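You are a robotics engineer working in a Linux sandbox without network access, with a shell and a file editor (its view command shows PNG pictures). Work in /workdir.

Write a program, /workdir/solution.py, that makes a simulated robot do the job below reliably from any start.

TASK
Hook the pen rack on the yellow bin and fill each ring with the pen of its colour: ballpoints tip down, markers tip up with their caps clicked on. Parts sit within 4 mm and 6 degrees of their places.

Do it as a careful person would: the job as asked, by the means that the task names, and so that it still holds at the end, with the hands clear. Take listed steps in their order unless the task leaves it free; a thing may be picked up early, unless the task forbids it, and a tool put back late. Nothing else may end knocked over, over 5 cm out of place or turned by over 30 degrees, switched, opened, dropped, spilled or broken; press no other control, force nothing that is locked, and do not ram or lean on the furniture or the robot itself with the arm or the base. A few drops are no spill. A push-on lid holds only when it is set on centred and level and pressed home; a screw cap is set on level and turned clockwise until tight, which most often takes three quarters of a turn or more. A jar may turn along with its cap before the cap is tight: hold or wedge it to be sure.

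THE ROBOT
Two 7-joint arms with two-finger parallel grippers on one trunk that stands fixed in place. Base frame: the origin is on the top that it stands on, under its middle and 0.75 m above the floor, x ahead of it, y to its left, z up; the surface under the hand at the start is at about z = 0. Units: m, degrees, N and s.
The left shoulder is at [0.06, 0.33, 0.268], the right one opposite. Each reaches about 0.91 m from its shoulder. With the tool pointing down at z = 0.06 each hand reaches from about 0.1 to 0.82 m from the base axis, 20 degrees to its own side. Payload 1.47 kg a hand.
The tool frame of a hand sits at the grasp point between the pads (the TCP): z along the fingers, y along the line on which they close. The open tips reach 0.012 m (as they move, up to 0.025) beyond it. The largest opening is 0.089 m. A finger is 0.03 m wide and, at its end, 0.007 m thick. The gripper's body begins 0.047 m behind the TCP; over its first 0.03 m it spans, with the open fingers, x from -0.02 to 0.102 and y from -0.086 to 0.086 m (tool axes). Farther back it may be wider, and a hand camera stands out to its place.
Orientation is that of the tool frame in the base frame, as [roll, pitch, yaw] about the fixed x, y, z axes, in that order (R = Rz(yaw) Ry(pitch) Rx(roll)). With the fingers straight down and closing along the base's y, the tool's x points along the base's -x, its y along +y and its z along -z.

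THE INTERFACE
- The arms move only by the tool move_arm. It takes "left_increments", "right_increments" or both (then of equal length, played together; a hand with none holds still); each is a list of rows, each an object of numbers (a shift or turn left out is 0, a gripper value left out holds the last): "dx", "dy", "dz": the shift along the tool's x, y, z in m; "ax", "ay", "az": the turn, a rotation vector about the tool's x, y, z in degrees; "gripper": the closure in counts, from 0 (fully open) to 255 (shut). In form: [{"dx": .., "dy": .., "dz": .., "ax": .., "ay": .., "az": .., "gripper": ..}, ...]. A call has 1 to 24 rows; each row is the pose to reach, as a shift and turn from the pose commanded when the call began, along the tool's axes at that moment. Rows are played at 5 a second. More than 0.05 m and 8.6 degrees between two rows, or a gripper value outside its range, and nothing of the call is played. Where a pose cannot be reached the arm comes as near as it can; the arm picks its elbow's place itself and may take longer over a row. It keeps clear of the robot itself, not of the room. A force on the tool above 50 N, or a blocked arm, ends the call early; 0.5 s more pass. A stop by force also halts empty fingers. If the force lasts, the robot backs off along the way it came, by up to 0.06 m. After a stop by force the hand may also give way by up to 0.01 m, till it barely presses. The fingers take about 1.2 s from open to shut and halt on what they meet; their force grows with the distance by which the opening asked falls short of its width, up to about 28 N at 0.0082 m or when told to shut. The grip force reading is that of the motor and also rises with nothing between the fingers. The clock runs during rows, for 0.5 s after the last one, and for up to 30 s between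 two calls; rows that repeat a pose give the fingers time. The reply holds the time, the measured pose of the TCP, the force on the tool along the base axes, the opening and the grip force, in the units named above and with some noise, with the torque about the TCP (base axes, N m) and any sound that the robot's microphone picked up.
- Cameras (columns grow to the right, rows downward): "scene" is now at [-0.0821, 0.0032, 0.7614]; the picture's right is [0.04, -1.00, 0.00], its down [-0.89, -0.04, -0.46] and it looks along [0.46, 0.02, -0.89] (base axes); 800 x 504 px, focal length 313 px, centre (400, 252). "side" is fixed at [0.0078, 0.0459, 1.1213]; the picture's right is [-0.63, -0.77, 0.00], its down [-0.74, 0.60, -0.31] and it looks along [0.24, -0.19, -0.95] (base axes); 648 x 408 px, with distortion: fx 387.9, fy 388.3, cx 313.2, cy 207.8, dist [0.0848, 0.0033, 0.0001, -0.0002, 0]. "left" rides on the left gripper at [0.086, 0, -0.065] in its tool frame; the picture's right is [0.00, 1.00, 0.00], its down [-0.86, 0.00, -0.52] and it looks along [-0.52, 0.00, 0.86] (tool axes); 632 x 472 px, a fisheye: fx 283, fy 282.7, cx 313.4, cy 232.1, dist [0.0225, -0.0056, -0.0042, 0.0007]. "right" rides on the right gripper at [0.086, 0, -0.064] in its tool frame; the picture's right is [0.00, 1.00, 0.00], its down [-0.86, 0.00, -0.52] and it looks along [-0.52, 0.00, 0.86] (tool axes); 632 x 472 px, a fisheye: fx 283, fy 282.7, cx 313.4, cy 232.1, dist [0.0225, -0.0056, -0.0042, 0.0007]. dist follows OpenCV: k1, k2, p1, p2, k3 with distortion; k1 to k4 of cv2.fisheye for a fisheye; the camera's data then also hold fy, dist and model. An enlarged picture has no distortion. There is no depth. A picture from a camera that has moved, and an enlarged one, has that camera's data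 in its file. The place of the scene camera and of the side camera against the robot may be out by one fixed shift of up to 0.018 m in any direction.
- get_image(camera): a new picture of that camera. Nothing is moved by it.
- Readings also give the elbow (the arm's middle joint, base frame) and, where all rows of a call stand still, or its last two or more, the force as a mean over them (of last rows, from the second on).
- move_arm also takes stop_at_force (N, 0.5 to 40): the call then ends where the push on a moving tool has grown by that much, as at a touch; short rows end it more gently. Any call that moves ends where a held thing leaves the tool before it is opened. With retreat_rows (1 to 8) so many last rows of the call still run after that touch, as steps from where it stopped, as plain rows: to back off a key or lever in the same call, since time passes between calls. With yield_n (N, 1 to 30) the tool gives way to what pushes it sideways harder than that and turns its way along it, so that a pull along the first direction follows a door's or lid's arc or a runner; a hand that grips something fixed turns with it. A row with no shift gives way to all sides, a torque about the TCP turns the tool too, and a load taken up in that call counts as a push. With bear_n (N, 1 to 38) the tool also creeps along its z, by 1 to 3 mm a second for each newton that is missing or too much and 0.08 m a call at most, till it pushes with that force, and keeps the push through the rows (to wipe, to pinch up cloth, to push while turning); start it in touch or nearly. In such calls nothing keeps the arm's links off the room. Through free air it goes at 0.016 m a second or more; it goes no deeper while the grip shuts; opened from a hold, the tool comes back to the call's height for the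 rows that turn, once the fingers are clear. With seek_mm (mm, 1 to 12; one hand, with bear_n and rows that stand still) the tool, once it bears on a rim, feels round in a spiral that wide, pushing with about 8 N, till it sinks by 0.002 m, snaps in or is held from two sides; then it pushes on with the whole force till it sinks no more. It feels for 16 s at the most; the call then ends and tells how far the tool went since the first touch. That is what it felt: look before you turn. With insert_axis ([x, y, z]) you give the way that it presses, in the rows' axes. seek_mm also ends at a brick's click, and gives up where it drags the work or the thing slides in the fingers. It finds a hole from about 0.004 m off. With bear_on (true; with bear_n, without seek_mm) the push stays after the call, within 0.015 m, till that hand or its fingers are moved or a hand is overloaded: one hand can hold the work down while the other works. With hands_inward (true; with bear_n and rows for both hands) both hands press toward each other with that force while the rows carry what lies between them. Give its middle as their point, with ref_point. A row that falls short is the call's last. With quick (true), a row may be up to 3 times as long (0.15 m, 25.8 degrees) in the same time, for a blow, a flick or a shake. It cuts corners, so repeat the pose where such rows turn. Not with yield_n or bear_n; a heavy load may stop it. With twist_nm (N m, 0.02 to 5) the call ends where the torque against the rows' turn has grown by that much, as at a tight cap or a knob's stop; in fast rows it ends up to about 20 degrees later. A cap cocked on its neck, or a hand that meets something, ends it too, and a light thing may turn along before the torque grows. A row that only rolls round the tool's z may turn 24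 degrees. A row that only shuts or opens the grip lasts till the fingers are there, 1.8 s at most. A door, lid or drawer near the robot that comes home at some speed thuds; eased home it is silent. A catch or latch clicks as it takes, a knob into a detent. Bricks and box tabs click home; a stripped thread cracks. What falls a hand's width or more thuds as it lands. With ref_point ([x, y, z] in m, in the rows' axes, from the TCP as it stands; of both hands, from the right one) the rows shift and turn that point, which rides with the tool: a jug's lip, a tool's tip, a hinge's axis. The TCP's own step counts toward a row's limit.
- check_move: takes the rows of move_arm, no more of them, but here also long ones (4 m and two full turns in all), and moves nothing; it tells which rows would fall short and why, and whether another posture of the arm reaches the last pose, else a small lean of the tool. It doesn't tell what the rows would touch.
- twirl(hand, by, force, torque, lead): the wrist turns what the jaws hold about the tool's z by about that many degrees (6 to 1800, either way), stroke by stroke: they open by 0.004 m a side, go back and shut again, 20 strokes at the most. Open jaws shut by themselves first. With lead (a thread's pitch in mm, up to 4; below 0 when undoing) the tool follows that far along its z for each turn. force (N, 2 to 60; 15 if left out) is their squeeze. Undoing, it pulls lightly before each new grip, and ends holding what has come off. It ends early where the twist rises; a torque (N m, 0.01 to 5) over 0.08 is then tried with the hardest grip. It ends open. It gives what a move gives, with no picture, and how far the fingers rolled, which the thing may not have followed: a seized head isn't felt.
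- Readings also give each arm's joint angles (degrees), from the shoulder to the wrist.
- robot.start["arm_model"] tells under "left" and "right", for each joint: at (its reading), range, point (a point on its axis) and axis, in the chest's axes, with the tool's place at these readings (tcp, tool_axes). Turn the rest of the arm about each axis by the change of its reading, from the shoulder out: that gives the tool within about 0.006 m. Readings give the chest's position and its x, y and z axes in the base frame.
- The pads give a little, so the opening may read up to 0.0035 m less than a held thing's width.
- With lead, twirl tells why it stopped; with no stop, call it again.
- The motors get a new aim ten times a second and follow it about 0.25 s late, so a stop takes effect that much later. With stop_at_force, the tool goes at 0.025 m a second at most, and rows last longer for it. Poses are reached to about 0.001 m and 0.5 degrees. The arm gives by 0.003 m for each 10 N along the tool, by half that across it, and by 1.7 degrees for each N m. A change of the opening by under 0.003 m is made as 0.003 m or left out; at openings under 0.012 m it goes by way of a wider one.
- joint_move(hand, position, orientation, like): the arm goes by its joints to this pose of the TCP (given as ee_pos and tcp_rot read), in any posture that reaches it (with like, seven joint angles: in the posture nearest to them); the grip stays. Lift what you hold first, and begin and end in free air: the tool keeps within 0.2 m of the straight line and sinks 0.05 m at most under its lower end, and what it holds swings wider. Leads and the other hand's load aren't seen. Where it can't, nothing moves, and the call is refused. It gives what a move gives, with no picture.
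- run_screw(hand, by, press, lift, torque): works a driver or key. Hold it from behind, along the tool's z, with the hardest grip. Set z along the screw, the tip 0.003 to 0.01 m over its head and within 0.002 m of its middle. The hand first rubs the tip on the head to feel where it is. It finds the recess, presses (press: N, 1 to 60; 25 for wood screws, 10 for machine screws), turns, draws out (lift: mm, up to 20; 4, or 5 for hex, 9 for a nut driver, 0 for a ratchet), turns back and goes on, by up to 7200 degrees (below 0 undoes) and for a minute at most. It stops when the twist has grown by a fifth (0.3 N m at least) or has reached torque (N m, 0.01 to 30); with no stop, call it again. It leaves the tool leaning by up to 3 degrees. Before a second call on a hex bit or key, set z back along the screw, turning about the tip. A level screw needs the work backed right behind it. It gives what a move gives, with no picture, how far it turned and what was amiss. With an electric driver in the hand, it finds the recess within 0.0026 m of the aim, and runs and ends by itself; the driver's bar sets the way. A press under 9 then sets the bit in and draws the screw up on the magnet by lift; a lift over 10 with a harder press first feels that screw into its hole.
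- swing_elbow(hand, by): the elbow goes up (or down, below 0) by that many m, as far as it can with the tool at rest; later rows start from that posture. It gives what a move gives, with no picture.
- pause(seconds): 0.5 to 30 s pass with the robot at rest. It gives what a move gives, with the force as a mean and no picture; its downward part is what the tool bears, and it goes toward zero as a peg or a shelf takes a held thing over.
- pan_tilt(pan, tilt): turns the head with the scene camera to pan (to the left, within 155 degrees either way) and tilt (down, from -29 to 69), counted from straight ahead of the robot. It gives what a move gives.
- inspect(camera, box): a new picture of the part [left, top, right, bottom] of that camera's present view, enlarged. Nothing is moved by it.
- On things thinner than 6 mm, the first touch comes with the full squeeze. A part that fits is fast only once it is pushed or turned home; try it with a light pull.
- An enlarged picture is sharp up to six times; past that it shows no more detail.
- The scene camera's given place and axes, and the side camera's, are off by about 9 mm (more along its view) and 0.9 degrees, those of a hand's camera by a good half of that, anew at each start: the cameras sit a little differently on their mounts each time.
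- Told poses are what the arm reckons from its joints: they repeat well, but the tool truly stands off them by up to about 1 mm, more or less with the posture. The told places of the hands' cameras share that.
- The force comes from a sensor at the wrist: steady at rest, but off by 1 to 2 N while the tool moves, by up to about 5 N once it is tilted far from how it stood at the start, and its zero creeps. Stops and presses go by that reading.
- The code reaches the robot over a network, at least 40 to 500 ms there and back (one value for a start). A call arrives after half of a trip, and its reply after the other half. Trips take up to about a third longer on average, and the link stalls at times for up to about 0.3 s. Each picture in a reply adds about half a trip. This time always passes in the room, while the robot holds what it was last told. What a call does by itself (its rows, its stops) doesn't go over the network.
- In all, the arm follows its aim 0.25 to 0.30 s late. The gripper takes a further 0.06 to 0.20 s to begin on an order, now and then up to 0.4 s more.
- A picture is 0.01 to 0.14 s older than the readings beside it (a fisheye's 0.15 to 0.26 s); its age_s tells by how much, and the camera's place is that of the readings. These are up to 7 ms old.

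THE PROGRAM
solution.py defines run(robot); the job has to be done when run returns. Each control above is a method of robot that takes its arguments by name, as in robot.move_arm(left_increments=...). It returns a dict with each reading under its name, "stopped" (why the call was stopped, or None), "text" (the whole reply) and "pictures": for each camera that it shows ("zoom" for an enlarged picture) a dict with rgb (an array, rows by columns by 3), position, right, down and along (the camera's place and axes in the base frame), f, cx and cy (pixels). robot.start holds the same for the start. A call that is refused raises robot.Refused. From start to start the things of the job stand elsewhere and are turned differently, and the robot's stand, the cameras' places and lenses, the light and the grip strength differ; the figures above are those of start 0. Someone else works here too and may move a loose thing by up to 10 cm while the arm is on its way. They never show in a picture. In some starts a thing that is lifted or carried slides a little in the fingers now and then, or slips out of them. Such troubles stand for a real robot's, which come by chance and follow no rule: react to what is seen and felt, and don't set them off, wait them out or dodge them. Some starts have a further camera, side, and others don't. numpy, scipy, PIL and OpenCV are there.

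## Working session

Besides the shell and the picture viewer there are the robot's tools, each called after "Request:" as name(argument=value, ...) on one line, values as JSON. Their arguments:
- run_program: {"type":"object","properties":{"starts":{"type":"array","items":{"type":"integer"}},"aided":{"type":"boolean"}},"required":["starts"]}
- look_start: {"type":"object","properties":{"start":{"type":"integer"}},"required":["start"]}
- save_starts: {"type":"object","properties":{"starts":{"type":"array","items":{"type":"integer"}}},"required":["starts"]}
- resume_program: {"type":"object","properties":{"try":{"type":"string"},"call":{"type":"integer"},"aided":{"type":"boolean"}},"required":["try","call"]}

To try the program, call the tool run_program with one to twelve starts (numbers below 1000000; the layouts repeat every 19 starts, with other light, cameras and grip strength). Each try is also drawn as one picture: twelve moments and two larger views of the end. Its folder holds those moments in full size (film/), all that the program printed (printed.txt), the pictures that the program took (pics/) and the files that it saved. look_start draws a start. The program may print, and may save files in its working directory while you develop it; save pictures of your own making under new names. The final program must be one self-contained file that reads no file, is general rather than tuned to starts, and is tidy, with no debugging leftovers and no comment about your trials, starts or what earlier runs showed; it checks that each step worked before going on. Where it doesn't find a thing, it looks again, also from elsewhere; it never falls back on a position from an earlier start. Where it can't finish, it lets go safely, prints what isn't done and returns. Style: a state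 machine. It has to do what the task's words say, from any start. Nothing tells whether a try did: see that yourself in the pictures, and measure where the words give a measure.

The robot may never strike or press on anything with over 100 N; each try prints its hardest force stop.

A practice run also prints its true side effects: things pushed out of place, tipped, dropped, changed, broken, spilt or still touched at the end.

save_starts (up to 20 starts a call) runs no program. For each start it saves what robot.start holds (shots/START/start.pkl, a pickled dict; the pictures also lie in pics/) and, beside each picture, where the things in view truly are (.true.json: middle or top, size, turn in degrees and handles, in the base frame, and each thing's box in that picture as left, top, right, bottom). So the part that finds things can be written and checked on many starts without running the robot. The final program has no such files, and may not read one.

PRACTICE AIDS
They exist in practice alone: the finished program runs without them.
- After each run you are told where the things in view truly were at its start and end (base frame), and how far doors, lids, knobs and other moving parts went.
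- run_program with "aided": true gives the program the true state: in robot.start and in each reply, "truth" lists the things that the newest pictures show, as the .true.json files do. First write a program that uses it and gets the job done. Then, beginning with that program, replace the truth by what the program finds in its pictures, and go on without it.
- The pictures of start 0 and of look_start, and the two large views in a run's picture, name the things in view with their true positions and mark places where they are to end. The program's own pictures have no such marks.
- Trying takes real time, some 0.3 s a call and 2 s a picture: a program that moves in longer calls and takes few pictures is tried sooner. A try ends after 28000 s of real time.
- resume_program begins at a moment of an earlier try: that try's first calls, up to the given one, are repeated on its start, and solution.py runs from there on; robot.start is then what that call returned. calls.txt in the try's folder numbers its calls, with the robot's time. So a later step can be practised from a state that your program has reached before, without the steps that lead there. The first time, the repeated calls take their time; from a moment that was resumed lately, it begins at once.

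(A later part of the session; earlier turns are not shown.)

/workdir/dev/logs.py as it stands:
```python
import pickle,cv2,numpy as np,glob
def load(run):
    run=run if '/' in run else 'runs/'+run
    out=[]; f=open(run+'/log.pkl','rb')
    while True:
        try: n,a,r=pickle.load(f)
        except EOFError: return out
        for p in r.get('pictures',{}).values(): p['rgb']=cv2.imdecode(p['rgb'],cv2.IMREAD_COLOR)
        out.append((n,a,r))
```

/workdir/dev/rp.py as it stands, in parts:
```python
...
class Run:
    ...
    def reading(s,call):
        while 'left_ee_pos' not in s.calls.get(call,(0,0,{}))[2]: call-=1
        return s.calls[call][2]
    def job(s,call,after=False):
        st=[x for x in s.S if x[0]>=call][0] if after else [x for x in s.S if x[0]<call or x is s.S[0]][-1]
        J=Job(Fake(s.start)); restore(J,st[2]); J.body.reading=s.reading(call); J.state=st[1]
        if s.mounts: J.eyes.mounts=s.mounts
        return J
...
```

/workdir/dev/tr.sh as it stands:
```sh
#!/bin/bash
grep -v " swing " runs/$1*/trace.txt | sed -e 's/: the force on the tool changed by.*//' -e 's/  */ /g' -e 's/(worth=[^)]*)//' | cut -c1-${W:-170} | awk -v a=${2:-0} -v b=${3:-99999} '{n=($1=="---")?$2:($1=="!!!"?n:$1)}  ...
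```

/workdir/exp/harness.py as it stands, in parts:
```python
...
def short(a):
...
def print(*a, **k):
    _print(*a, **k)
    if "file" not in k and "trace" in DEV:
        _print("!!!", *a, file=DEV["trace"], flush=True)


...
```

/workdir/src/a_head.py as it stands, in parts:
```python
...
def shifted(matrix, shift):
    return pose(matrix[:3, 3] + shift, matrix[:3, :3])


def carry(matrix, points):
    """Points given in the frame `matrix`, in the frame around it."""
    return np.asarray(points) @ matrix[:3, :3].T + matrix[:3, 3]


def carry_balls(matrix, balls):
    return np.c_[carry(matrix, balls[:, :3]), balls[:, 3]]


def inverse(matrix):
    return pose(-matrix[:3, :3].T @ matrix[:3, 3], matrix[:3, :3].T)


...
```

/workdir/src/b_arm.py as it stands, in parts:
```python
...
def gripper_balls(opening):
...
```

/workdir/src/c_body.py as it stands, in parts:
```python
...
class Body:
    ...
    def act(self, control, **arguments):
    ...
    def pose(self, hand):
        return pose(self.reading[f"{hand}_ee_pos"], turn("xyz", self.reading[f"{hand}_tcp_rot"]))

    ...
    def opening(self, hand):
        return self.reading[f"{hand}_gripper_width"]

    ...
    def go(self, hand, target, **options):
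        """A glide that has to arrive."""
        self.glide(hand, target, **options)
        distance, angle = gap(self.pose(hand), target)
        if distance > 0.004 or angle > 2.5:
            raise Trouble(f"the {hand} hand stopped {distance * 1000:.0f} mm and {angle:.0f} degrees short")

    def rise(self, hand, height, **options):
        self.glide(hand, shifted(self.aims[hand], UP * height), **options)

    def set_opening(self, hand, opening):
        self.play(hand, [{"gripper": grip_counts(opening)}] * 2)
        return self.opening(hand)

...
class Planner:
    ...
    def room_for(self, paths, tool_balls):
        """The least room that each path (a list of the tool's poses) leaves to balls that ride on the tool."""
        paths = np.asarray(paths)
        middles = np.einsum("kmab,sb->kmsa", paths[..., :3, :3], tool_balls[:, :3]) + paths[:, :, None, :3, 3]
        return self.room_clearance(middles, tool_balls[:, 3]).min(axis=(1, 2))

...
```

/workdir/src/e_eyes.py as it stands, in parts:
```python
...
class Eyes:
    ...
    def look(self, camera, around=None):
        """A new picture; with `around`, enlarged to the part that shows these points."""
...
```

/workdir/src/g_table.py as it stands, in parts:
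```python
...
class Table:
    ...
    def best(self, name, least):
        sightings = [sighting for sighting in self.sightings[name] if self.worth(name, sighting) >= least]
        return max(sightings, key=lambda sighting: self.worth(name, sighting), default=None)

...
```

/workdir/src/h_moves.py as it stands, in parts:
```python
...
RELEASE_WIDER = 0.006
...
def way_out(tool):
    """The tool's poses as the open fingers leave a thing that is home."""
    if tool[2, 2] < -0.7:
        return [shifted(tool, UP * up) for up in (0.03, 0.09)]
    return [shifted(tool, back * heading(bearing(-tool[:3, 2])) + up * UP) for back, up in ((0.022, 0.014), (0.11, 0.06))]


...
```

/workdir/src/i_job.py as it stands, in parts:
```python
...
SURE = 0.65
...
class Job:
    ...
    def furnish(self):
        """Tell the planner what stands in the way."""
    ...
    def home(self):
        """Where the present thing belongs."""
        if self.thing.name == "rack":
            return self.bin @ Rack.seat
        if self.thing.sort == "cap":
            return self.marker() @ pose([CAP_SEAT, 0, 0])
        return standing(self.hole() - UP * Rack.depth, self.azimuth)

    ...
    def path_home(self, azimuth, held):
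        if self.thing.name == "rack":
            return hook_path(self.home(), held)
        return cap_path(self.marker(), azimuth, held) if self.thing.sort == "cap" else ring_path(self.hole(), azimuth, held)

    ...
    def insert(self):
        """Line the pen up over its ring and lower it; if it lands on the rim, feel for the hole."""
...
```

View /workdir/runs/028_start4/film.png

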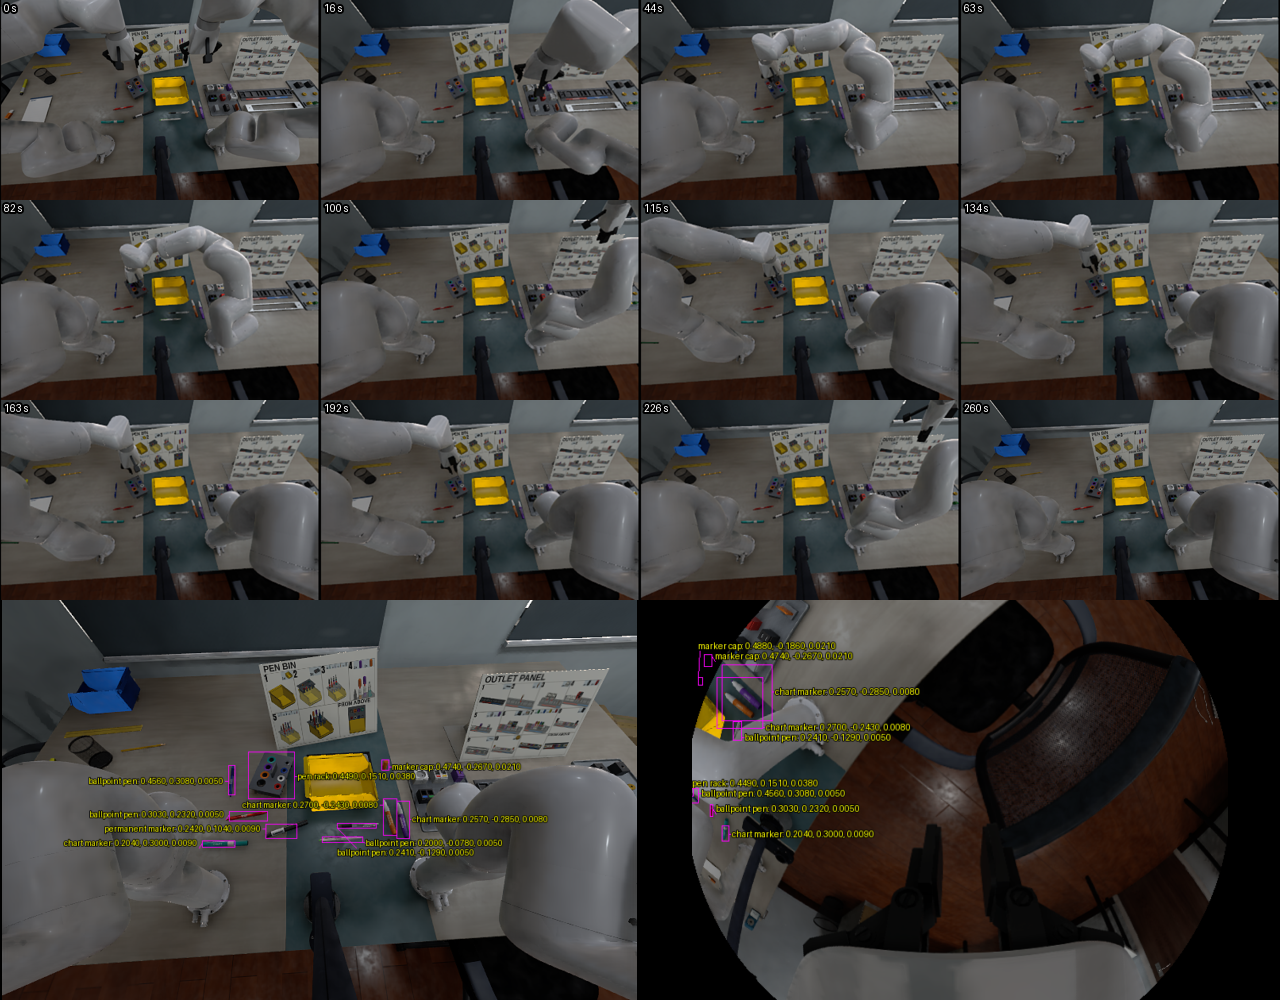

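```bash
cd /workdir; timeout 200 python3 -W ignore - <<'E'
import sys; sys.path.insert(0,'dev')
from rp import *
R=Run('028_start4'); J=R.job(27,after=True); print(J.state); J.furnish()
print(np.round(J.tall[:,:3],2).tolist())
for n in J.todo[1:]:
    s=J.table.best(n,SURE); print(n, s and short(s.pose))
path=J.path_home(0,J.held); path+=way_out(path[-1])
for i,p in enumerate(path):
    print(short(p), J.planner.room_for([[p]],carry_balls(J.held,J.thing.balls)), J.planner.room_for([[p]],gripper_balls(0.0135)))
E
```

```text
bring
[[0.42, -0.1, 0.14], [0.5, -0.78, 0.09], [0.5, -0.77, 0.09], [0.51, -0.9, 0.08], [0.51, -0.85, 0.1], [0.51, -0.71, 0.07], [0.51, -0.7, 0.08], [0.51, -0.67, 0.08], [0.51, -0.65, 0.07], [0.51, -0.55, 0.14], [0.52, -0.92, 0.07], [0.52, -0.91, 0.09], [0.52, -0.88, 0.09], [0.52, -0.86, 0.09], [0.52, -0.78, 0.11], [0.52, -0.77, 0.06], [0.52, -0.76, 0.07], [0.52, -0.76, 0.08], [0.52, -0.75, 0.07], [0.52, -0.75, 0.08], [0.52, -0.73, 0.09], [0.52, -0.72, 0.07], [0.52, -0.71, 0.09], [0.52, -0.69, 0.08], [0.52, -0.68, 0.07], [0.52, -0.67, 0.07], [0.52, -0.66, 0.11], [0.52, -0.63, 0.08], [0.52, -0.62, 0.09], [0.53, -0.95, 0.07], [0.53, -0.94, 0.07], [0.53, -0.93, 0.08], [0.53, -0.89, 0.1], [0.53, -0.88, 0.1], [0.53, -0.88, 0.11], [0.53, -0.87, 0.11], [0.53, -0.86, 0.08], [0.53, -0.79, 0.07], [0.53, -0.78, 0.09], [0.53, -0.77, 0.1], [0.53, -0.76, 0.1], [0.53, -0.75, 0.08], [0.53, -0.73, 0.1], [0.53, -0.72, 0.08], [0.53, -0.71, 0.08], [0.53, -0.69, 0.12], [0.53, -0.68, 0.08], [0.53, -0.68, 0.09], [0.53, -0.68, 0.1], [0.53, -0.65, 0.07], [0.53, -0.64, 0.08], [0.53, -0.64, 0.11], [0.53, -0.57, 0.13], [0.53, -0.56, 0.12], [0.54, -0.97, 0.07], [0.54, -0.91, 0.09], [0.54, -0.9, 0.07], [0.54, -0.9, 0.1], [0.54, -0.86, 0.11], [0.54, -0.85, 0.12], [0.54, -0.84, 0.12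], [0.54, -0.83, 0.1], [0.54, -0.82, 0.11], [0.54, -0.81, 0.11], [0.54, -0.8, 0.11], [0.54, -0.77, 0.12], [0.54, -0.76, 0.07], [0.54, -0.76, 0.09], [0.54, -0.76, 0.11], [0.54, -0.75, 0.1], [0.54, -0.74, 0.14], [0.54, -0.72, 0.12], [0.54, -0.71, 0.11], [0.54, -0.7, 0.12], [0.54, -0.69, 0.09], [0.54, -0.66, 0.07], [0.54, -0.66, 0.1], [0.54, -0.64, 0.11], [0.54, -0.59, 0.12], [0.54, -0.58, 0.1], [0.54, -0.57, 0.11], [0.54, -0.56, 0.12], [0.54, -0.55, 0.15], [0.55, -0.95, 0.12], [0.55, -0.94, 0.12], [0.55, -0.86, 0.12], [0.55, -0.85, 0.12], [0.55, -0.83, 0.12], [0.55, -0.83, 0.13], [0.55, -0.82, 0.1], [0.55, -0.82, 0.11], [0.55, -0.82, 0.12], [0.55, -0.82, 0.13], [0.55, -0.81, 0.12], [0.55, -0.8, 0.11], [0.55, -0.79, 0.11], [0.55, -0.77, 0.08], [0.55, -0.77, 0.09], [0.55, -0.76, 0.09], [0.55, -0.76, 0.1], [0.55, -0.76, 0.11], [0.55, -0.76, 0.12], [0.55, -0.76, 0.16], [0.55, -0.75, 0.12], [0.55, -0.74, 0.1], [0.55, -0.73, 0.1], [0.55, -0.73, 0.12], [0.55, -0.72, 0.13], [0.55, -0.71, 0.11], [0.55, -0.7, 0.12], [0.55, -0.69, 0.13], [0.55, -0.61, 0.12], [0.56, -0.98, 0.1], [0.56, -0.98, 0.14], [0.56, -0.95, 0.12], [0.56, -0.86, 0.15], [0.56, -0.85, 0.15], [0.56, -0.85, 0.16], [0.56, -0.8, 0.15], [0.56, -0.78, 0.15], [0.56, -0.76, 0.13], [0.56, -0.75, 0.16], [0.56, -0.73, 0.16], [0.56, -0.72, 0.16], [0.56, -0.7, 0.12], [0.56, -0.65, 0.13], [0.56, -0.65, 0.14], [0.56, -0.65, 0.19], [0.56, -0.63, 0.14], [0.56, -0.63, 0.15], [0.57, -0.98, 0.14], [0.57, -0.96, 0.13], [0.57, -0.89, 0.16], [0.57, -0.88, 0.15], [0.57, -0.88, 0.17], [0.57, -0.87, 0.14], [0.57, -0.87, 0.16], [0.57, -0.87, 0.17], [0.57, -0.87, 0.18], [0.57, -0.86, 0.14], [0.57, -0.86, 0.18], [0.57, -0.84, 0.17], [0.57, -0.8, 0.15], [0.57, -0.79, 0.15], [0.57, -0.78, 0.17], [0.57, -0.78, 0.19], [0.57, -0.77, 0.15], [0.57, -0.77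, 0.17], [0.57, -0.77, 0.19], [0.57, -0.76, 0.16], [0.57, -0.75, 0.15], [0.57, -0.75, 0.16], [0.57, -0.74, 0.15], [0.57, -0.73, 0.15], [0.57, -0.71, 0.14], [0.57, -0.7, 0.16], [0.57, -0.69, 0.17], [0.57, -0.69, 0.19], [0.57, -0.67, 0.16], [0.57, -0.66, 0.16], [0.57, -0.66, 0.19], [0.57, -0.65, 0.16], [0.57, -0.65, 0.21], [0.57, -0.64, 0.15], [0.57, -0.63, 0.15], [0.58, -0.96, 0.13], [0.58, -0.89, 0.15], [0.58, -0.89, 0.17], [0.58, -0.88, 0.17], [0.58, -0.87, 0.17], [0.58, -0.84, 0.14], [0.58, -0.84, 0.16], [0.58, -0.84, 0.19], [0.58, -0.82, 0.16], [0.58, -0.81, 0.17], [0.58, -0.79, 0.18], [0.58, -0.78, 0.18], [0.58, -0.77, 0.21], [0.58, -0.76, 0.17], [0.58, -0.76, 0.19], [0.58, -0.73, 0.15], [0.58, -0.73, 0.16], [0.58, -0.71, 0.16], [0.58, -0.67, 0.18], [0.58, -0.66, 0.17], [0.58, -0.66, 0.2], [0.59, -0.96, 0.2], [0.59, -0.95, 0.2], [0.59, -0.89, 0.16], [0.59, -0.88, 0.16], [0.59, -0.86, 0.19], [0.59, -0.85, 0.2], [0.59, -0.81, 0.2], [0.59, -0.8, 0.19], [0.59, -0.79, 0.19], [0.59, -0.79, 0.2], [0.59, -0.78, 0.18], [0.59, -0.78, 0.21], [0.59, -0.77, 0.18], [0.59, -0.73, 0.2], [0.59, -0.7, 0.2], [0.59, -0.68, 0.2], [0.6, -0.97, 0.2], [0.6, -0.93, 0.2], [0.6, -0.92, 0.2], [0.6, -0.91, 0.2], [0.6, -0.88, 0.2], [0.6, -0.8, 0.22], [0.6, -0.78, 0.18], [0.6, -0.75, 0.22], [0.6, -0.73, 0.19], [0.6, -0.72, 0.2], [0.61, -0.93, 0.19], [0.61, -0.9, 0.23], [0.61, -0.87, 0.22], [0.61, -0.77, 0.23], [0.61, -0.73, 0.19], [0.61, -0.71, 0.23], [0.61, -0.66, 0.24], [0.62, -0.74, 0.25], [0.62, 0.11, 0.06], [0.62, 0.14, 0.07], [0.63, 0.06, 0.06], [0.63, 0.07, 0.08], [0.63, 0.08, 0.06], [0.63, 0.08, 0.07], [0.63, 0.09, 0.06], [0.63, 0.09, 0.07], [0.63, 0.12, 0.06], [0.63, 0.12, 0.07], [0.63, 0.14, 0.12], [0.64, -0.03, 0.06], [0.64, 0.01, 0.08], [0.64, 0.01, 0.09], [0.64, 0.04, 0.06], [0.64, 0.07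, 0.07], [0.64, 0.08, 0.07], [0.64, 0.08, 0.08], [0.64, 0.08, 0.09], [0.64, 0.1, 0.09], [0.64, 0.13, 0.08], [0.65, -0.2, 0.07], [0.65, -0.08, 0.06], [0.65, -0.04, 0.06], [0.65, -0.04, 0.07], [0.65, -0.03, 0.08], [0.65, -0.02, 0.08], [0.65, -0.01, 0.07], [0.65, 0.0, 0.06], [0.65, 0.01, 0.07], [0.65, 0.01, 0.09], [0.65, 0.07, 0.07], [0.65, 0.07, 0.08], [0.65, 0.1, 0.11], [0.65, 0.11, 0.1], [0.65, 0.13, 0.11], [0.65, 0.13, 0.12], [0.65, 0.13, 0.13], [0.65, 0.14, 0.1], [0.66, -0.07, 0.08], [0.66, -0.04, 0.09], [0.66, -0.03, 0.07], [0.66, -0.02, 0.07], [0.66, -0.01, 0.09], [0.66, -0.0, 0.09], [0.66, -0.0, 0.1], [0.66, 0.01, 0.07], [0.66, 0.01, 0.09], [0.66, 0.05, 0.11], [0.66, 0.09, 0.12], [0.66, 0.1, 0.12], [0.66, 0.11, 0.12], [0.66, 0.13, 0.11], [0.66, 0.13, 0.12], [0.66, 0.14, 0.13], [0.67, -0.16, 0.06], [0.67, -0.16, 0.07], [0.67, -0.15, 0.06], [0.67, -0.14, 0.08], [0.67, -0.11, 0.09], [0.67, -0.07, 0.07], [0.67, -0.07, 0.08], [0.67, -0.06, 0.09], [0.67, -0.04, 0.09], [0.67, -0.04, 0.1], [0.67, -0.03, 0.1], [0.67, -0.02, 0.1], [0.67, -0.01, 0.11], [0.67, -0.0, 0.1], [0.67, 0.04, 0.12], [0.67, 0.05, 0.12], [0.67, 0.06, 0.11], [0.67, 0.07, 0.12], [0.67, 0.09, 0.14], [0.67, 0.1, 0.14], [0.67, 0.11, 0.12], [0.67, 0.11, 0.16], [0.68, -0.22, 0.06], [0.68, -0.21, 0.06], [0.68, -0.21, 0.07], [0.68, -0.19, 0.07], [0.68, -0.17, 0.12], [0.68, -0.16, 0.07], [0.68, -0.15, 0.06], [0.68, -0.15, 0.07], [0.68, -0.15, 0.08], [0.68, -0.15, 0.09], [0.68, -0.15, 0.1], [0.68, -0.11, 0.14], [0.68, -0.05, 0.1], [0.68, -0.03, 0.11], [0.68, -0.03, 0.12], [0.68, -0.02, 0.11], [0.68, 0.01, 0.13], [0.68, 0.04, 0.13], [0.68, 0.05, 0.13], [0.68, 0.05, 0.14], [0.68, 0.05, 0.15], [0.68, 0.07, 0.15], [0.68, 0.1, 0.15], [0.68, 0.11, 0.13], [0.68, 0.11, 0.16], [0.68, 0.12, 0.15], [0.68, 0.14, 0.16], [0.69,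 -0.21, 0.07], [0.69, -0.2, 0.07], [0.69, -0.18, 0.11], [0.69, -0.15, 0.11], [0.69, -0.14, 0.1], [0.69, -0.13, 0.09], [0.69, -0.13, 0.1], [0.69, -0.11, 0.12], [0.69, -0.1, 0.12], [0.69, -0.06, 0.13], [0.69, -0.02, 0.16], [0.69, 0.0, 0.13], [0.69, 0.01, 0.12], [0.69, 0.01, 0.16], [0.69, 0.02, 0.15], [0.69, 0.03, 0.16], [0.69, 0.09, 0.16], [0.69, 0.09, 0.17], [0.69, 0.11, 0.16], [0.69, 0.11, 0.17], [0.69, 0.12, 0.17], [0.69, 0.13, 0.16], [0.69, 0.14, 0.16], [0.69, 0.14, 0.19], [0.7, -0.24, 0.09], [0.7, -0.21, 0.1], [0.7, -0.21, 0.11], [0.7, -0.2, 0.11], [0.7, -0.19, 0.12], [0.7, -0.18, 0.1], [0.7, -0.18, 0.11], [0.7, -0.17, 0.12], [0.7, -0.16, 0.11], [0.7, -0.15, 0.11], [0.7, -0.13, 0.12], [0.7, -0.1, 0.12], [0.7, -0.1, 0.14], [0.7, -0.09, 0.13], [0.7, -0.09, 0.14], [0.7, -0.07, 0.15], [0.7, -0.05, 0.13], [0.7, -0.05, 0.15], [0.7, -0.04, 0.15], [0.7, -0.01, 0.17], [0.7, 0.01, 0.16], [0.7, 0.02, 0.17], [0.7, 0.03, 0.16], [0.7, 0.03, 0.17], [0.7, 0.04, 0.18], [0.7, 0.06, 0.17], [0.7, 0.1, 0.19], [0.71, -0.24, 0.13], [0.71, -0.23, 0.11], [0.71, -0.23, 0.12], [0.71, -0.22, 0.1], [0.71, -0.21, 0.09], [0.71, -0.21, 0.11], [0.71, -0.21, 0.12], [0.71, -0.2, 0.1], [0.71, -0.2, 0.11], [0.71, -0.19, 0.07], [0.71, -0.19, 0.12], [0.71, -0.18, 0.11], [0.71, -0.18, 0.12], [0.71, -0.17, 0.12], [0.71, -0.16, 0.13], [0.71, -0.15, 0.14], [0.71, -0.14, 0.15], [0.71, -0.12, 0.13], [0.71, -0.12, 0.16], [0.71, -0.09, 0.13], [0.71, -0.09, 0.15], [0.71, -0.09, 0.16], [0.71, -0.08, 0.14], [0.71, -0.08, 0.16], [0.71, -0.06, 0.16], [0.71, -0.05, 0.14], [0.71, -0.05, 0.16], [0.71, -0.0, 0.18], [0.71, -0.0, 0.19], [0.71, 0.01, 0.18], [0.71, 0.02, 0.18], [0.71, 0.03, 0.17], [0.71, 0.03, 0.18], [0.71, 0.16, 0.22], [0.72, -0.26, 0.12], [0.72, -0.24, 0.12], [0.72, -0.24, 0.13], [0.72, -0.24, 0.14], [0.72,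 -0.21, 0.1], [0.72, -0.21, 0.11], [0.72, -0.21, 0.14], [0.72, -0.2, 0.1], [0.72, -0.2, 0.14], [0.72, -0.19, 0.13], [0.72, -0.19, 0.15], [0.72, -0.19, 0.16], [0.72, -0.18, 0.14], [0.72, -0.17, 0.14], [0.72, -0.16, 0.11], [0.72, -0.14, 0.16], [0.72, -0.13, 0.16], [0.72, -0.13, 0.17], [0.72, -0.12, 0.14], [0.72, -0.11, 0.15], [0.72, -0.11, 0.17], [0.72, -0.08, 0.13], [0.72, -0.08, 0.16], [0.72, -0.08, 0.17], [0.72, -0.07, 0.18], [0.72, -0.06, 0.17], [0.72, -0.05, 0.18], [0.72, -0.04, 0.2], [0.72, -0.02, 0.19], [0.72, -0.01, 0.22], [0.72, -0.0, 0.2], [0.72, 0.05, 0.22], [0.72, 0.06, 0.21], [0.72, 0.07, 0.22], [0.72, 0.08, 0.22], [0.72, 0.09, 0.22], [0.72, 0.12, 0.19], [0.72, 0.14, 0.18], [0.72, 0.15, 0.22], [0.72, 0.15, 0.23], [0.73, -0.25, 0.13], [0.73, -0.25, 0.15], [0.73, -0.24, 0.12], [0.73, -0.24, 0.13], [0.73, -0.23, 0.13], [0.73, -0.23, 0.15], [0.73, -0.22, 0.15], [0.73, -0.21, 0.14], [0.73, -0.21, 0.15], [0.73, -0.21, 0.16], [0.73, -0.2, 0.14], [0.73, -0.19, 0.15], [0.73, -0.17, 0.15], [0.73, -0.13, 0.17], [0.73, -0.12, 0.15], [0.73, -0.11, 0.17], [0.73, -0.1, 0.17], [0.73, -0.1, 0.18], [0.73, -0.08, 0.17], [0.73, -0.07, 0.18], [0.73, -0.07, 0.19], [0.73, -0.02, 0.23], [0.73, -0.01, 0.22], [0.73, -0.0, 0.2], [0.73, 0.04, 0.24], [0.73, 0.05, 0.21], [0.73, 0.05, 0.23], [0.73, 0.06, 0.23], [0.73, 0.07, 0.22], [0.73, 0.08, 0.22], [0.73, 0.08, 0.23], [0.73, 0.1, 0.25], [0.73, 0.14, 0.24], [0.73, 0.15, 0.25], [0.74, -0.26, 0.15], [0.74, -0.25, 0.14], [0.74, -0.24, 0.13], [0.74, -0.23, 0.16], [0.74, -0.22, 0.14], [0.74, -0.22, 0.15], [0.74, -0.21, 0.15], [0.74, -0.2, 0.17], [0.74, -0.19, 0.17], [0.74, -0.19, 0.18], [0.74, -0.18, 0.15], [0.74, -0.14, 0.18], [0.74, -0.11, 0.19], [0.74, -0.1, 0.17], [0.74, -0.05, 0.21], [0.74, -0.05, 0.22], [0.74, -0.02, 0.22], [0.74, 0.05, 0.24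], [0.74, 0.05, 0.25], [0.74, 0.05, 0.27], [0.74, 0.07, 0.24], [0.74, 0.09, 0.26], [0.74, 0.15, 0.25], [0.75, -0.26, 0.13], [0.75, -0.26, 0.15], [0.75, -0.25, 0.18], [0.75, -0.22, 0.18], [0.75, -0.21, 0.18], [0.75, -0.21, 0.19], [0.75, -0.19, 0.18], [0.75, -0.19, 0.19], [0.75, -0.15, 0.18], [0.75, -0.15, 0.2], [0.75, -0.07, 0.21], [0.75, -0.07, 0.23], [0.75, -0.06, 0.23], [0.75, -0.05, 0.22], [0.75, -0.05, 0.23], [0.75, -0.03, 0.23], [0.75, -0.02, 0.24], [0.75, 0.04, 0.25], [0.75, 0.06, 0.26], [0.76, -0.23, 0.2], [0.76, -0.21, 0.18], [0.76, -0.17, 0.21], [0.76, -0.17, 0.22], [0.76, -0.15, 0.22], [0.76, -0.14, 0.23], [0.76, -0.11, 0.22], [0.76, -0.05, 0.23], [0.76, -0.04, 0.22], [0.76, -0.03, 0.19], [0.77, -0.25, 0.19], [0.77, -0.23, 0.22], [0.77, -0.2, 0.21], [0.77, -0.2, 0.23], [0.77, -0.19, 0.23], [0.77, -0.18, 0.21], [0.77, -0.18, 0.23], [0.77, -0.17, 0.22], [0.77, -0.16, 0.22], [0.77, -0.15, 0.22], [0.77, -0.15, 0.23], [0.77, -0.15, 0.24], [0.77, -0.14, 0.22], [0.77, -0.14, 0.23], [0.77, -0.05, 0.24], [0.78, -0.24, 0.23], [0.78, -0.23, 0.22], [0.78, -0.22, 0.21], [0.78, -0.22, 0.23], [0.78, -0.2, 0.22], [0.78, -0.2, 0.23], [0.78, -0.18, 0.22], [0.78, -0.18, 0.23], [0.78, -0.16, 0.22], [0.78, -0.15, 0.23], [0.79, -0.24, 0.23], [0.79, -0.23, 0.21], [0.79, -0.23, 0.24], [0.79, -0.15, 0.24]]
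red <[308.3 168.2   5.2] rv[ 0.  0. 96.] yaw96.0>
blue None
white <[ 202.2 -140.1    5.2] rv[ 0.  0. 92.] yaw92.0>
<[ 381.7 -151.6  224.3] rv[-180.    -1.2   -0.2] yaw0.8> [-0.0181] [0.0191]
<[380.2 -40.6 214.3] rv[-180.    -1.2   -0.2] yaw0.8> [-0.0143] [0.0168]
<[380.1 -31.6 149.3] rv[-180.    -1.2   -0.2] yaw0.8> [-0.0225] [0.0077]
<[380.1 -31.6 179.3] rv[-180.    -1.2   -0.2] yaw0.8> [-0.014] [0.0077]
<[380.1 -31.6 239.3] rv[-180.    -1.2   -0.2] yaw0.8> [-0.0063] [0.0353]
```

```bash
cd /workdir; cat > dev/tall.py <<'E'
import sys; sys.path.insert(0,'dev')
from rp import *
from scipy.sparse.csgraph import connected_components
for name in sys.argv[1:]:
    try: R=Run(name)
    except Exception as e: continue
    S=[s for s in R.S if s[2]['job'].get('tall') is not None and len(s[2]['job']['tall'])]
    if not S or R.S[0][0]!=0: continue
    j=S[0][2]['job']; T=j['tall'][:,:3]; B=j['bin']
    n,l=connected_components(np.linalg.norm(T[:,None]-T,axis=2)<0.05)
    print(R.name,[(int((l==i).sum()),np.round(carry(inverse(B),T[l==i]).mean(0),2).tolist()) for i in range(n)])
E
timeout 300 python3 -W ignore dev/tall.py $(ls runs | tail -22)
```

```text
026_start7 [(131, [0.69, 0.17, 0.13]), (342, [0.08, 0.34, 0.16])]
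026_start8 [(9, [0.51, 0.15, 0.11]), (354, [0.11, 0.33, 0.15])]
027_start7 [(147, [0.69, 0.17, 0.13]), (348, [0.09, 0.34, 0.16])]
027_start8 [(14, [0.5, 0.15, 0.09]), (331, [0.12, 0.33, 0.14])]
028_start3 [(216, [0.67, 0.17, 0.15]), (7, [0.49, 0.23, 0.24]), (330, [-0.06, 0.29, 0.15])]
028_start4 [(1, [0.01, 0.04, 0.14]), (219, [0.69, 0.17, 0.14]), (344, [-0.01, 0.33, 0.15])]
```

```bash
cd /workdir; W=200 dev/tr.sh 028_start3 | grep -v "choose\|find\|approach" | tail -75
```

```text
 30 bin <[380.7 -85.9 0. ] rv[ 0. 0. -89.4] yaw-89.4> 1.0000
 36 stopped stopped in row 6 (right hand)
 36 height -0.0009
--- 36 t=67 real=79 let_go rack right
--- 40 t=73 real=85 check rack right
 42 bin <[379.5 -84.4 0. ] rv[ 0. 0. -89.] yaw-89.0> 0.9189
 42 check <[-1.4 1.6 -1. ] rv[-0.1 0. -0.6] yaw-0.6> 0.8646
 42 sighting <[304.6 138.1 5.2] rv[ 0. 0. 96.] yaw96.0> 0.9289 (np.float64(1.0944559422435916), 'right', 0)
--- 43 t=78 real=91 examine red right
 47 rest <[304.7 136.9 5.2] rv[ 0. 0. 97.] yaw97.0> 0.7857 <[288. 275.4 5.2] rv[ 0. 0. -83.3] yaw-83.3> 0.5048
 47 match 1.0000
 47 grip (kind=0 opening=0.0235 cost=0.0000) <[67. 0. 20.2] rv[180. 0. 0.] yaw0.0>
--- 47 t=82 real=99 grasp red right
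 50 stopped stopped in row 6 (right hand)
 50 touch 0.0005
--- 52 t=91 real=109 lift red right
--- 53 t=93 real=112 bring red right
 53 deliveries [(cost=0.9055 hand=right choice=-59.6503) (cost=0.9343 hand=right choice=-74.6503) (cost=0.9636 hand=right choice=-59.6503)]
--- 55 t=98 real=119 insert red right
 57 rack <[379.6 -27.3 114. ] rv[ 0. 0. -89.6] yaw-89.6> 0.8259 0.9953
 57 hold <[0. 0.1 0. ] rv[0. 0. 0.2] yaw0.2> 0.6847
 62 rack <[379.8 -26.8 114. ] rv[ 0. 0. -89.5] yaw-89.5> 0.9606 1.0000
 65 stopped stopped in row 18 (right hand)
 65 depth [-0.0001 -0.0006 0.0408]
--- 65 t=111 real=139 let_go red right
--- 69 t=117 real=146 check red right
 71 rack <[379.6 -28.4 114. ] rv[ 0. 0. -88.9] yaw-88.9> 0.8880 1.0000
 71 check <[ 1. -1.2 -2. ] rv[ 0. -4.3 1.6] yaw1.6> 0.7143
 71 sighting <[490.8 292. 5.2] rv[ 0. 0. 180.] yaw180.0> 0.7632 (np.float64(2.2419047183238874), 'right', 9)
--- 73 t=124 real=153 examine blue right
 77 rest <[491.4 290.7 5.2] rv[ -0. -0. -179.1] yaw-179.1> 0.7286 <[351.8 288.9 5.2] rv[0. 0. 0.5] yaw0.5> 0.5143
 77 match 0.9227
 77 grip (kind=9 opening=0.0235 cost=0.1898) <[70.5 0. 22.3] rv[179.4 0. -14.1] yaw0.0>
--- 77 t=127 real=159 grasp blue right
 80 stopped stopped in row 5 (right hand)
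 80 touch 0.0004
--- 82 t=137 real=166 lift blue right
--- 83 t=139 real=169 bring blue right
 83 deliveries [(cost=0.5990 hand=right choice=-88.8901) (cost=0.6043 hand=right choice=-88.8901) (cost=1.0720 hand=right choice=-103.8901)]
--- 85 t=143 real=173 insert blue right
 87 rack <[380.2 -28.1 114. ] rv[ 0. 0. -88.9] yaw-88.9> 0.7336 0.7786
 87 hold <[ 0. 0.1 -0. ] rv[ 0. -0. 0.1] yaw0.1> 0.6908
 92 rack <[380. -27.6 114. ] rv[ 0. 0. -88.7] yaw-88.7> 0.8895 0.8667
 95 stopped stopped in row 11 (right hand)
 95 depth [ 0. -0.0007 0.021 ]
 96 depth after seek [ 0.0001 -0.0006 0.0414]
--- 96 t=176 real=229 let_go blue right
--- 100 t=181 real=238 check blue right
 102 rack <[379.7 -26.2 114. ] rv[ 0. 0. -89.1] yaw-89.1> 0.8844 0.8947
 102 check <[ 1.3 0.3 -2.5] rv[-0. -5.2 -0.7] yaw-0.7> 0.7436
 102 sighting <[ 177.5 -110.2 5.2] rv[ 0. 0. 84.] yaw84.0> 0.9869 (np.float64(1.0702404465221833), 'right', 9)
--- 104 t=188 real=246 examine white right
 108 rest <[ 180. -110.9 5.2] rv[ 0. 0. 85.5] yaw85.5> 0.7811 <[191. 29.5 5.2] rv[ -0. -0. -94.4] yaw-94.4> 0.5622
 108 match 0.9757
 108 grip (kind=9 opening=0.0235 cost=0.1898) <[70.5 0. 22.3] rv[179.4 0. -14.1] yaw0.0>
--- 108 t=192 real=253 grasp white right
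 111 stopped stopped in row 6 (right hand)
 111 touch 0.0003
--- 113 t=201 real=262 lift white right
--- 114 t=204 real=264 bring white right
 114 deliveries [(cost=0.6542 hand=right choice=-74.1491) (cost=0.6991 hand=right choice=-89.1491) (cost=0.7163 hand=right choice=-74.1491)]
--- 115 t=207 real=268 insert white right
 117 rack <[379.8 -26.2 114. ] rv[ 0. 0. -89.4] yaw-89.4> 0.6502 0.9375
 117 hold <[-0. 0.2 0. ] rv[-0. -0. 0.1] yaw0.1> 0.7949
 122 rack <[379.9 -25.7 114. ] rv[ 0. 0. -89.2] yaw-89.2> 0.8000 0.6000
 125 stopped stopped in row 18 (right hand)
 125 depth [-0.0003 -0. 0.0418]
--- 125 t=221 real=287 let_go white right
--- 129 t=226 real=293 check white right
 131 rack <[379.6 -26.1 114. ] rv[ 0. 0. -89.2] yaw-89.2> 0.8171 1.0000
 131 check <[ 0.3 0.7 -0.5] rv[-0. -1.6 -1.1] yaw-1.1> 0.5822
--- 131 t=227 real=295 finish right
--- 133 t=235 real=300 report right
!!! The rack is on the bin and all pens are in it.
!!! sim 235 s, real 300 s, calls 133
```

```bash
cd /workdir; cat > exp/e_rel.py <<'E'
def EXPERIMENT(job):
    body, hand = job.body, job.hand
    def say(tag):
        T = body.reading.get("truth") or []
        print(tag, [(t["centre"], t["axis"]) for t in T if t["name"] == job.thing.name + " pen button"], [t["centre"] for t in T if t["name"] == "ballpoint pen" and t["tilt"] > 150], body.opening(hand), np.round(body.pose(hand)[:3, 3], 4))
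    job.eyes.look(hand); say("start")
    body.rise(hand, 0.0005)
    body.set_opening(hand, job.thing.width + RELEASE_WIDER); say("open")
    body.act("pause", seconds=2); say("pause")
    job.eyes.look(hand, carry(job.home(), job.thing.surround))
    a = body.aims[hand]; b = way_out(a)[0]
    for s in np.linspace(0.15, 1, 7):
        body.go(hand, shifted(a, s * (b - a)[:3, 3])); say(f"out {s:.2f}")
        if s < 0.5: job.eyes.look(hand, carry(job.home(), job.thing.surround))
    body.act("pause", seconds=10); say("pause")
E
python3 dev/build.py --resume 028_start3 65 let_go --exp exp/e_rel.py
```

```text
resume at 65 let_go
```

Request:
resume_program(try="028_start3", call=65, aided=true)

```text
start 3: the program ran to its end; ended at 142 s after 21 calls; force stops 0; side effects: none; picture: runs/029_start3/film.png
truly, at the start (base frame, m): pen rack middle [0.454, 0.133, 0.038], turned -102.0 degrees; permanent marker middle [0.248, 0.108, 0.009], turned 6.0 degrees; chart marker middle [0.196, -0.233, 0.008], turned 172.0 degrees; chart marker middle [0.26, -0.298, 0.008], turned 178.0 degrees; chart marker middle [0.17, 0.228, 0.009], turned -80.0 degrees; ballpoint pen middle [0.298, 0.201, 0.005], turned -172.0 degrees; ballpoint pen middle [0.187, -0.046, 0.005], turned 176.0 degrees; ballpoint pen middle [0.427, 0.291, 0.005], turned -88.0 degrees; ballpoint pen middle [0.244, -0.109, 0.005], turned 2.0 degrees; marker cap middle [0.413, -0.281, 0.021], turned -5.0 degrees; marker cap middle [0.347, -0.246, 0.021], turned 115.0 degrees; mains module middle [0.41, -0.38, 0.023], turned -90.0 degrees; jack carrier middle [0.33, -0.38, 0.023], turned -90.0 degrees; jack carrier middle [0.41, -0.45, 0.023], turned -90.0 degrees; fuse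 module middle [0.33, -0.45, 0.023], turned -90.0 degrees; blank module middle [0.25, -0.38, 0.023], turned -90.0 degrees
truly, at the end (base frame, m): pen rack middle [0.38, -0.017, 0.106], turned -89.0 degrees; permanent marker middle [0.248, 0.108, 0.009], turned 6.0 degrees; chart marker middle [0.196, -0.233, 0.008], turned 172.0 degrees; chart marker middle [0.26, -0.298, 0.008], turned 178.0 degrees; chart marker middle [0.17, 0.228, 0.009], turned -80.0 degrees; ballpoint pen middle [0.33, -0.06, 0.137], turned 98.0 degrees; ballpoint pen middle [0.187, -0.046, 0.005], turned 176.0 degrees; ballpoint pen middle [0.427, 0.291, 0.005], turned -88.0 degrees; ballpoint pen middle [0.244, -0.109, 0.005], turned 2.0 degrees; marker cap middle [0.413, -0.281, 0.021], turned -5.0 degrees; marker cap middle [0.347, -0.246, 0.021], turned 115.0 degrees; red pen button middle [0.331, -0.066, 0.207], slid to -0.0 (shut 0.0, open 0.005); parts bin middle [0.381, -0.083, 0.055], turned -89.0 degrees; clear pen button middle [0.247, -0.18, 0.005], slid to -0.0 (shut 0.0, open 0.005); marker cap middle [0.254, 0.054, 0.01], turned 6.0 degrees; cable box lid middle [0.506, -0.1, -0.001], turned to -0.0 degrees (shut 0.0, open 105.0)
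truly, parts that move: clear pen button slides from 0 (shut) to 5 (open) mm: -0 at the start, -0 to -0 on the way, -0 at the end; white pen button slides from 0 (shut) to 5 (open) mm: -0 at the start, -0 to -0 on the way, -0 at the end; cable box lid turns from 0 (shut) to 105 (open) degrees: -0 at the start, -0 to -0 on the way, -0 at the end; blue pen button slides from 0 (shut) to 5 (open) mm: -0 at the start, -0 to -0 on the way, -0 at the end; red pen button slides from 0 (shut) to 5 (open) mm: -0 at the start, -0 to -0 on the way, -0 at the end
start [] [[0.329, -0.056, 0.137]] 0.0104 [ 0.333  -0.0759  0.1399]
open [([0.329, -0.063, 0.207], [-0.01, 0.04, -1.0])] [[0.33, -0.059, 0.137]] 0.0151 [ 0.333  -0.076   0.1399]
pause [([0.329, -0.063, 0.207], [-0.01, 0.04, -1.0])] [[0.33, -0.059, 0.137]] 0.0151 [ 0.333  -0.0759  0.1399]
out 0.15 [([0.329, -0.063, 0.207], [-0.01, 0.04, -1.0])] [[0.33, -0.059, 0.137]] 0.0151 [ 0.3339 -0.0792  0.1425]
out 0.29 [([0.329, -0.065, 0.208], [0.0, 0.07, -1.0])] [[0.33, -0.06, 0.138]] 0.0151 [ 0.3347 -0.0823  0.1443]
out 0.43 [([0.33, -0.068, 0.21], [-0.02, 0.1, -0.99])] [[0.33, -0.061, 0.14]] 0.0151 [ 0.3351 -0.0855  0.1465]
out 0.57 [([0.331, -0.064, 0.207], [-0.03, 0.06, -1.0])] [[0.33, -0.06, 0.137]] 0.0151 [ 0.3364 -0.0887  0.1487]
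out 0.72 [([0.331, -0.066, 0.207], [-0.03, 0.07, -1.0])] [[0.33, -0.06, 0.137]] 0.0151 [ 0.3373 -0.0912  0.1506]
out 0.86 [([0.331, -0.066, 0.207], [-0.03, 0.07, -1.0])] [[0.33, -0.06, 0.137]] 0.0151 [ 0.3379 -0.0945  0.1525]
out 1.00 [([0.331, -0.066, 0.207], [-0.03, 0.07, -1.0])] [[0.33, -0.06, 0.137]] 0.0151 [ 0.3388 -0.0975  0.1546]
pause [([0.331, -0.066, 0.207], [-0.03, 0.07, -1.0])] [[0.33, -0.06, 0.137]] 0.0151 [ 0.3387 -0.0979  0.1545]
sim 142 s, real 33 s, calls 86
```

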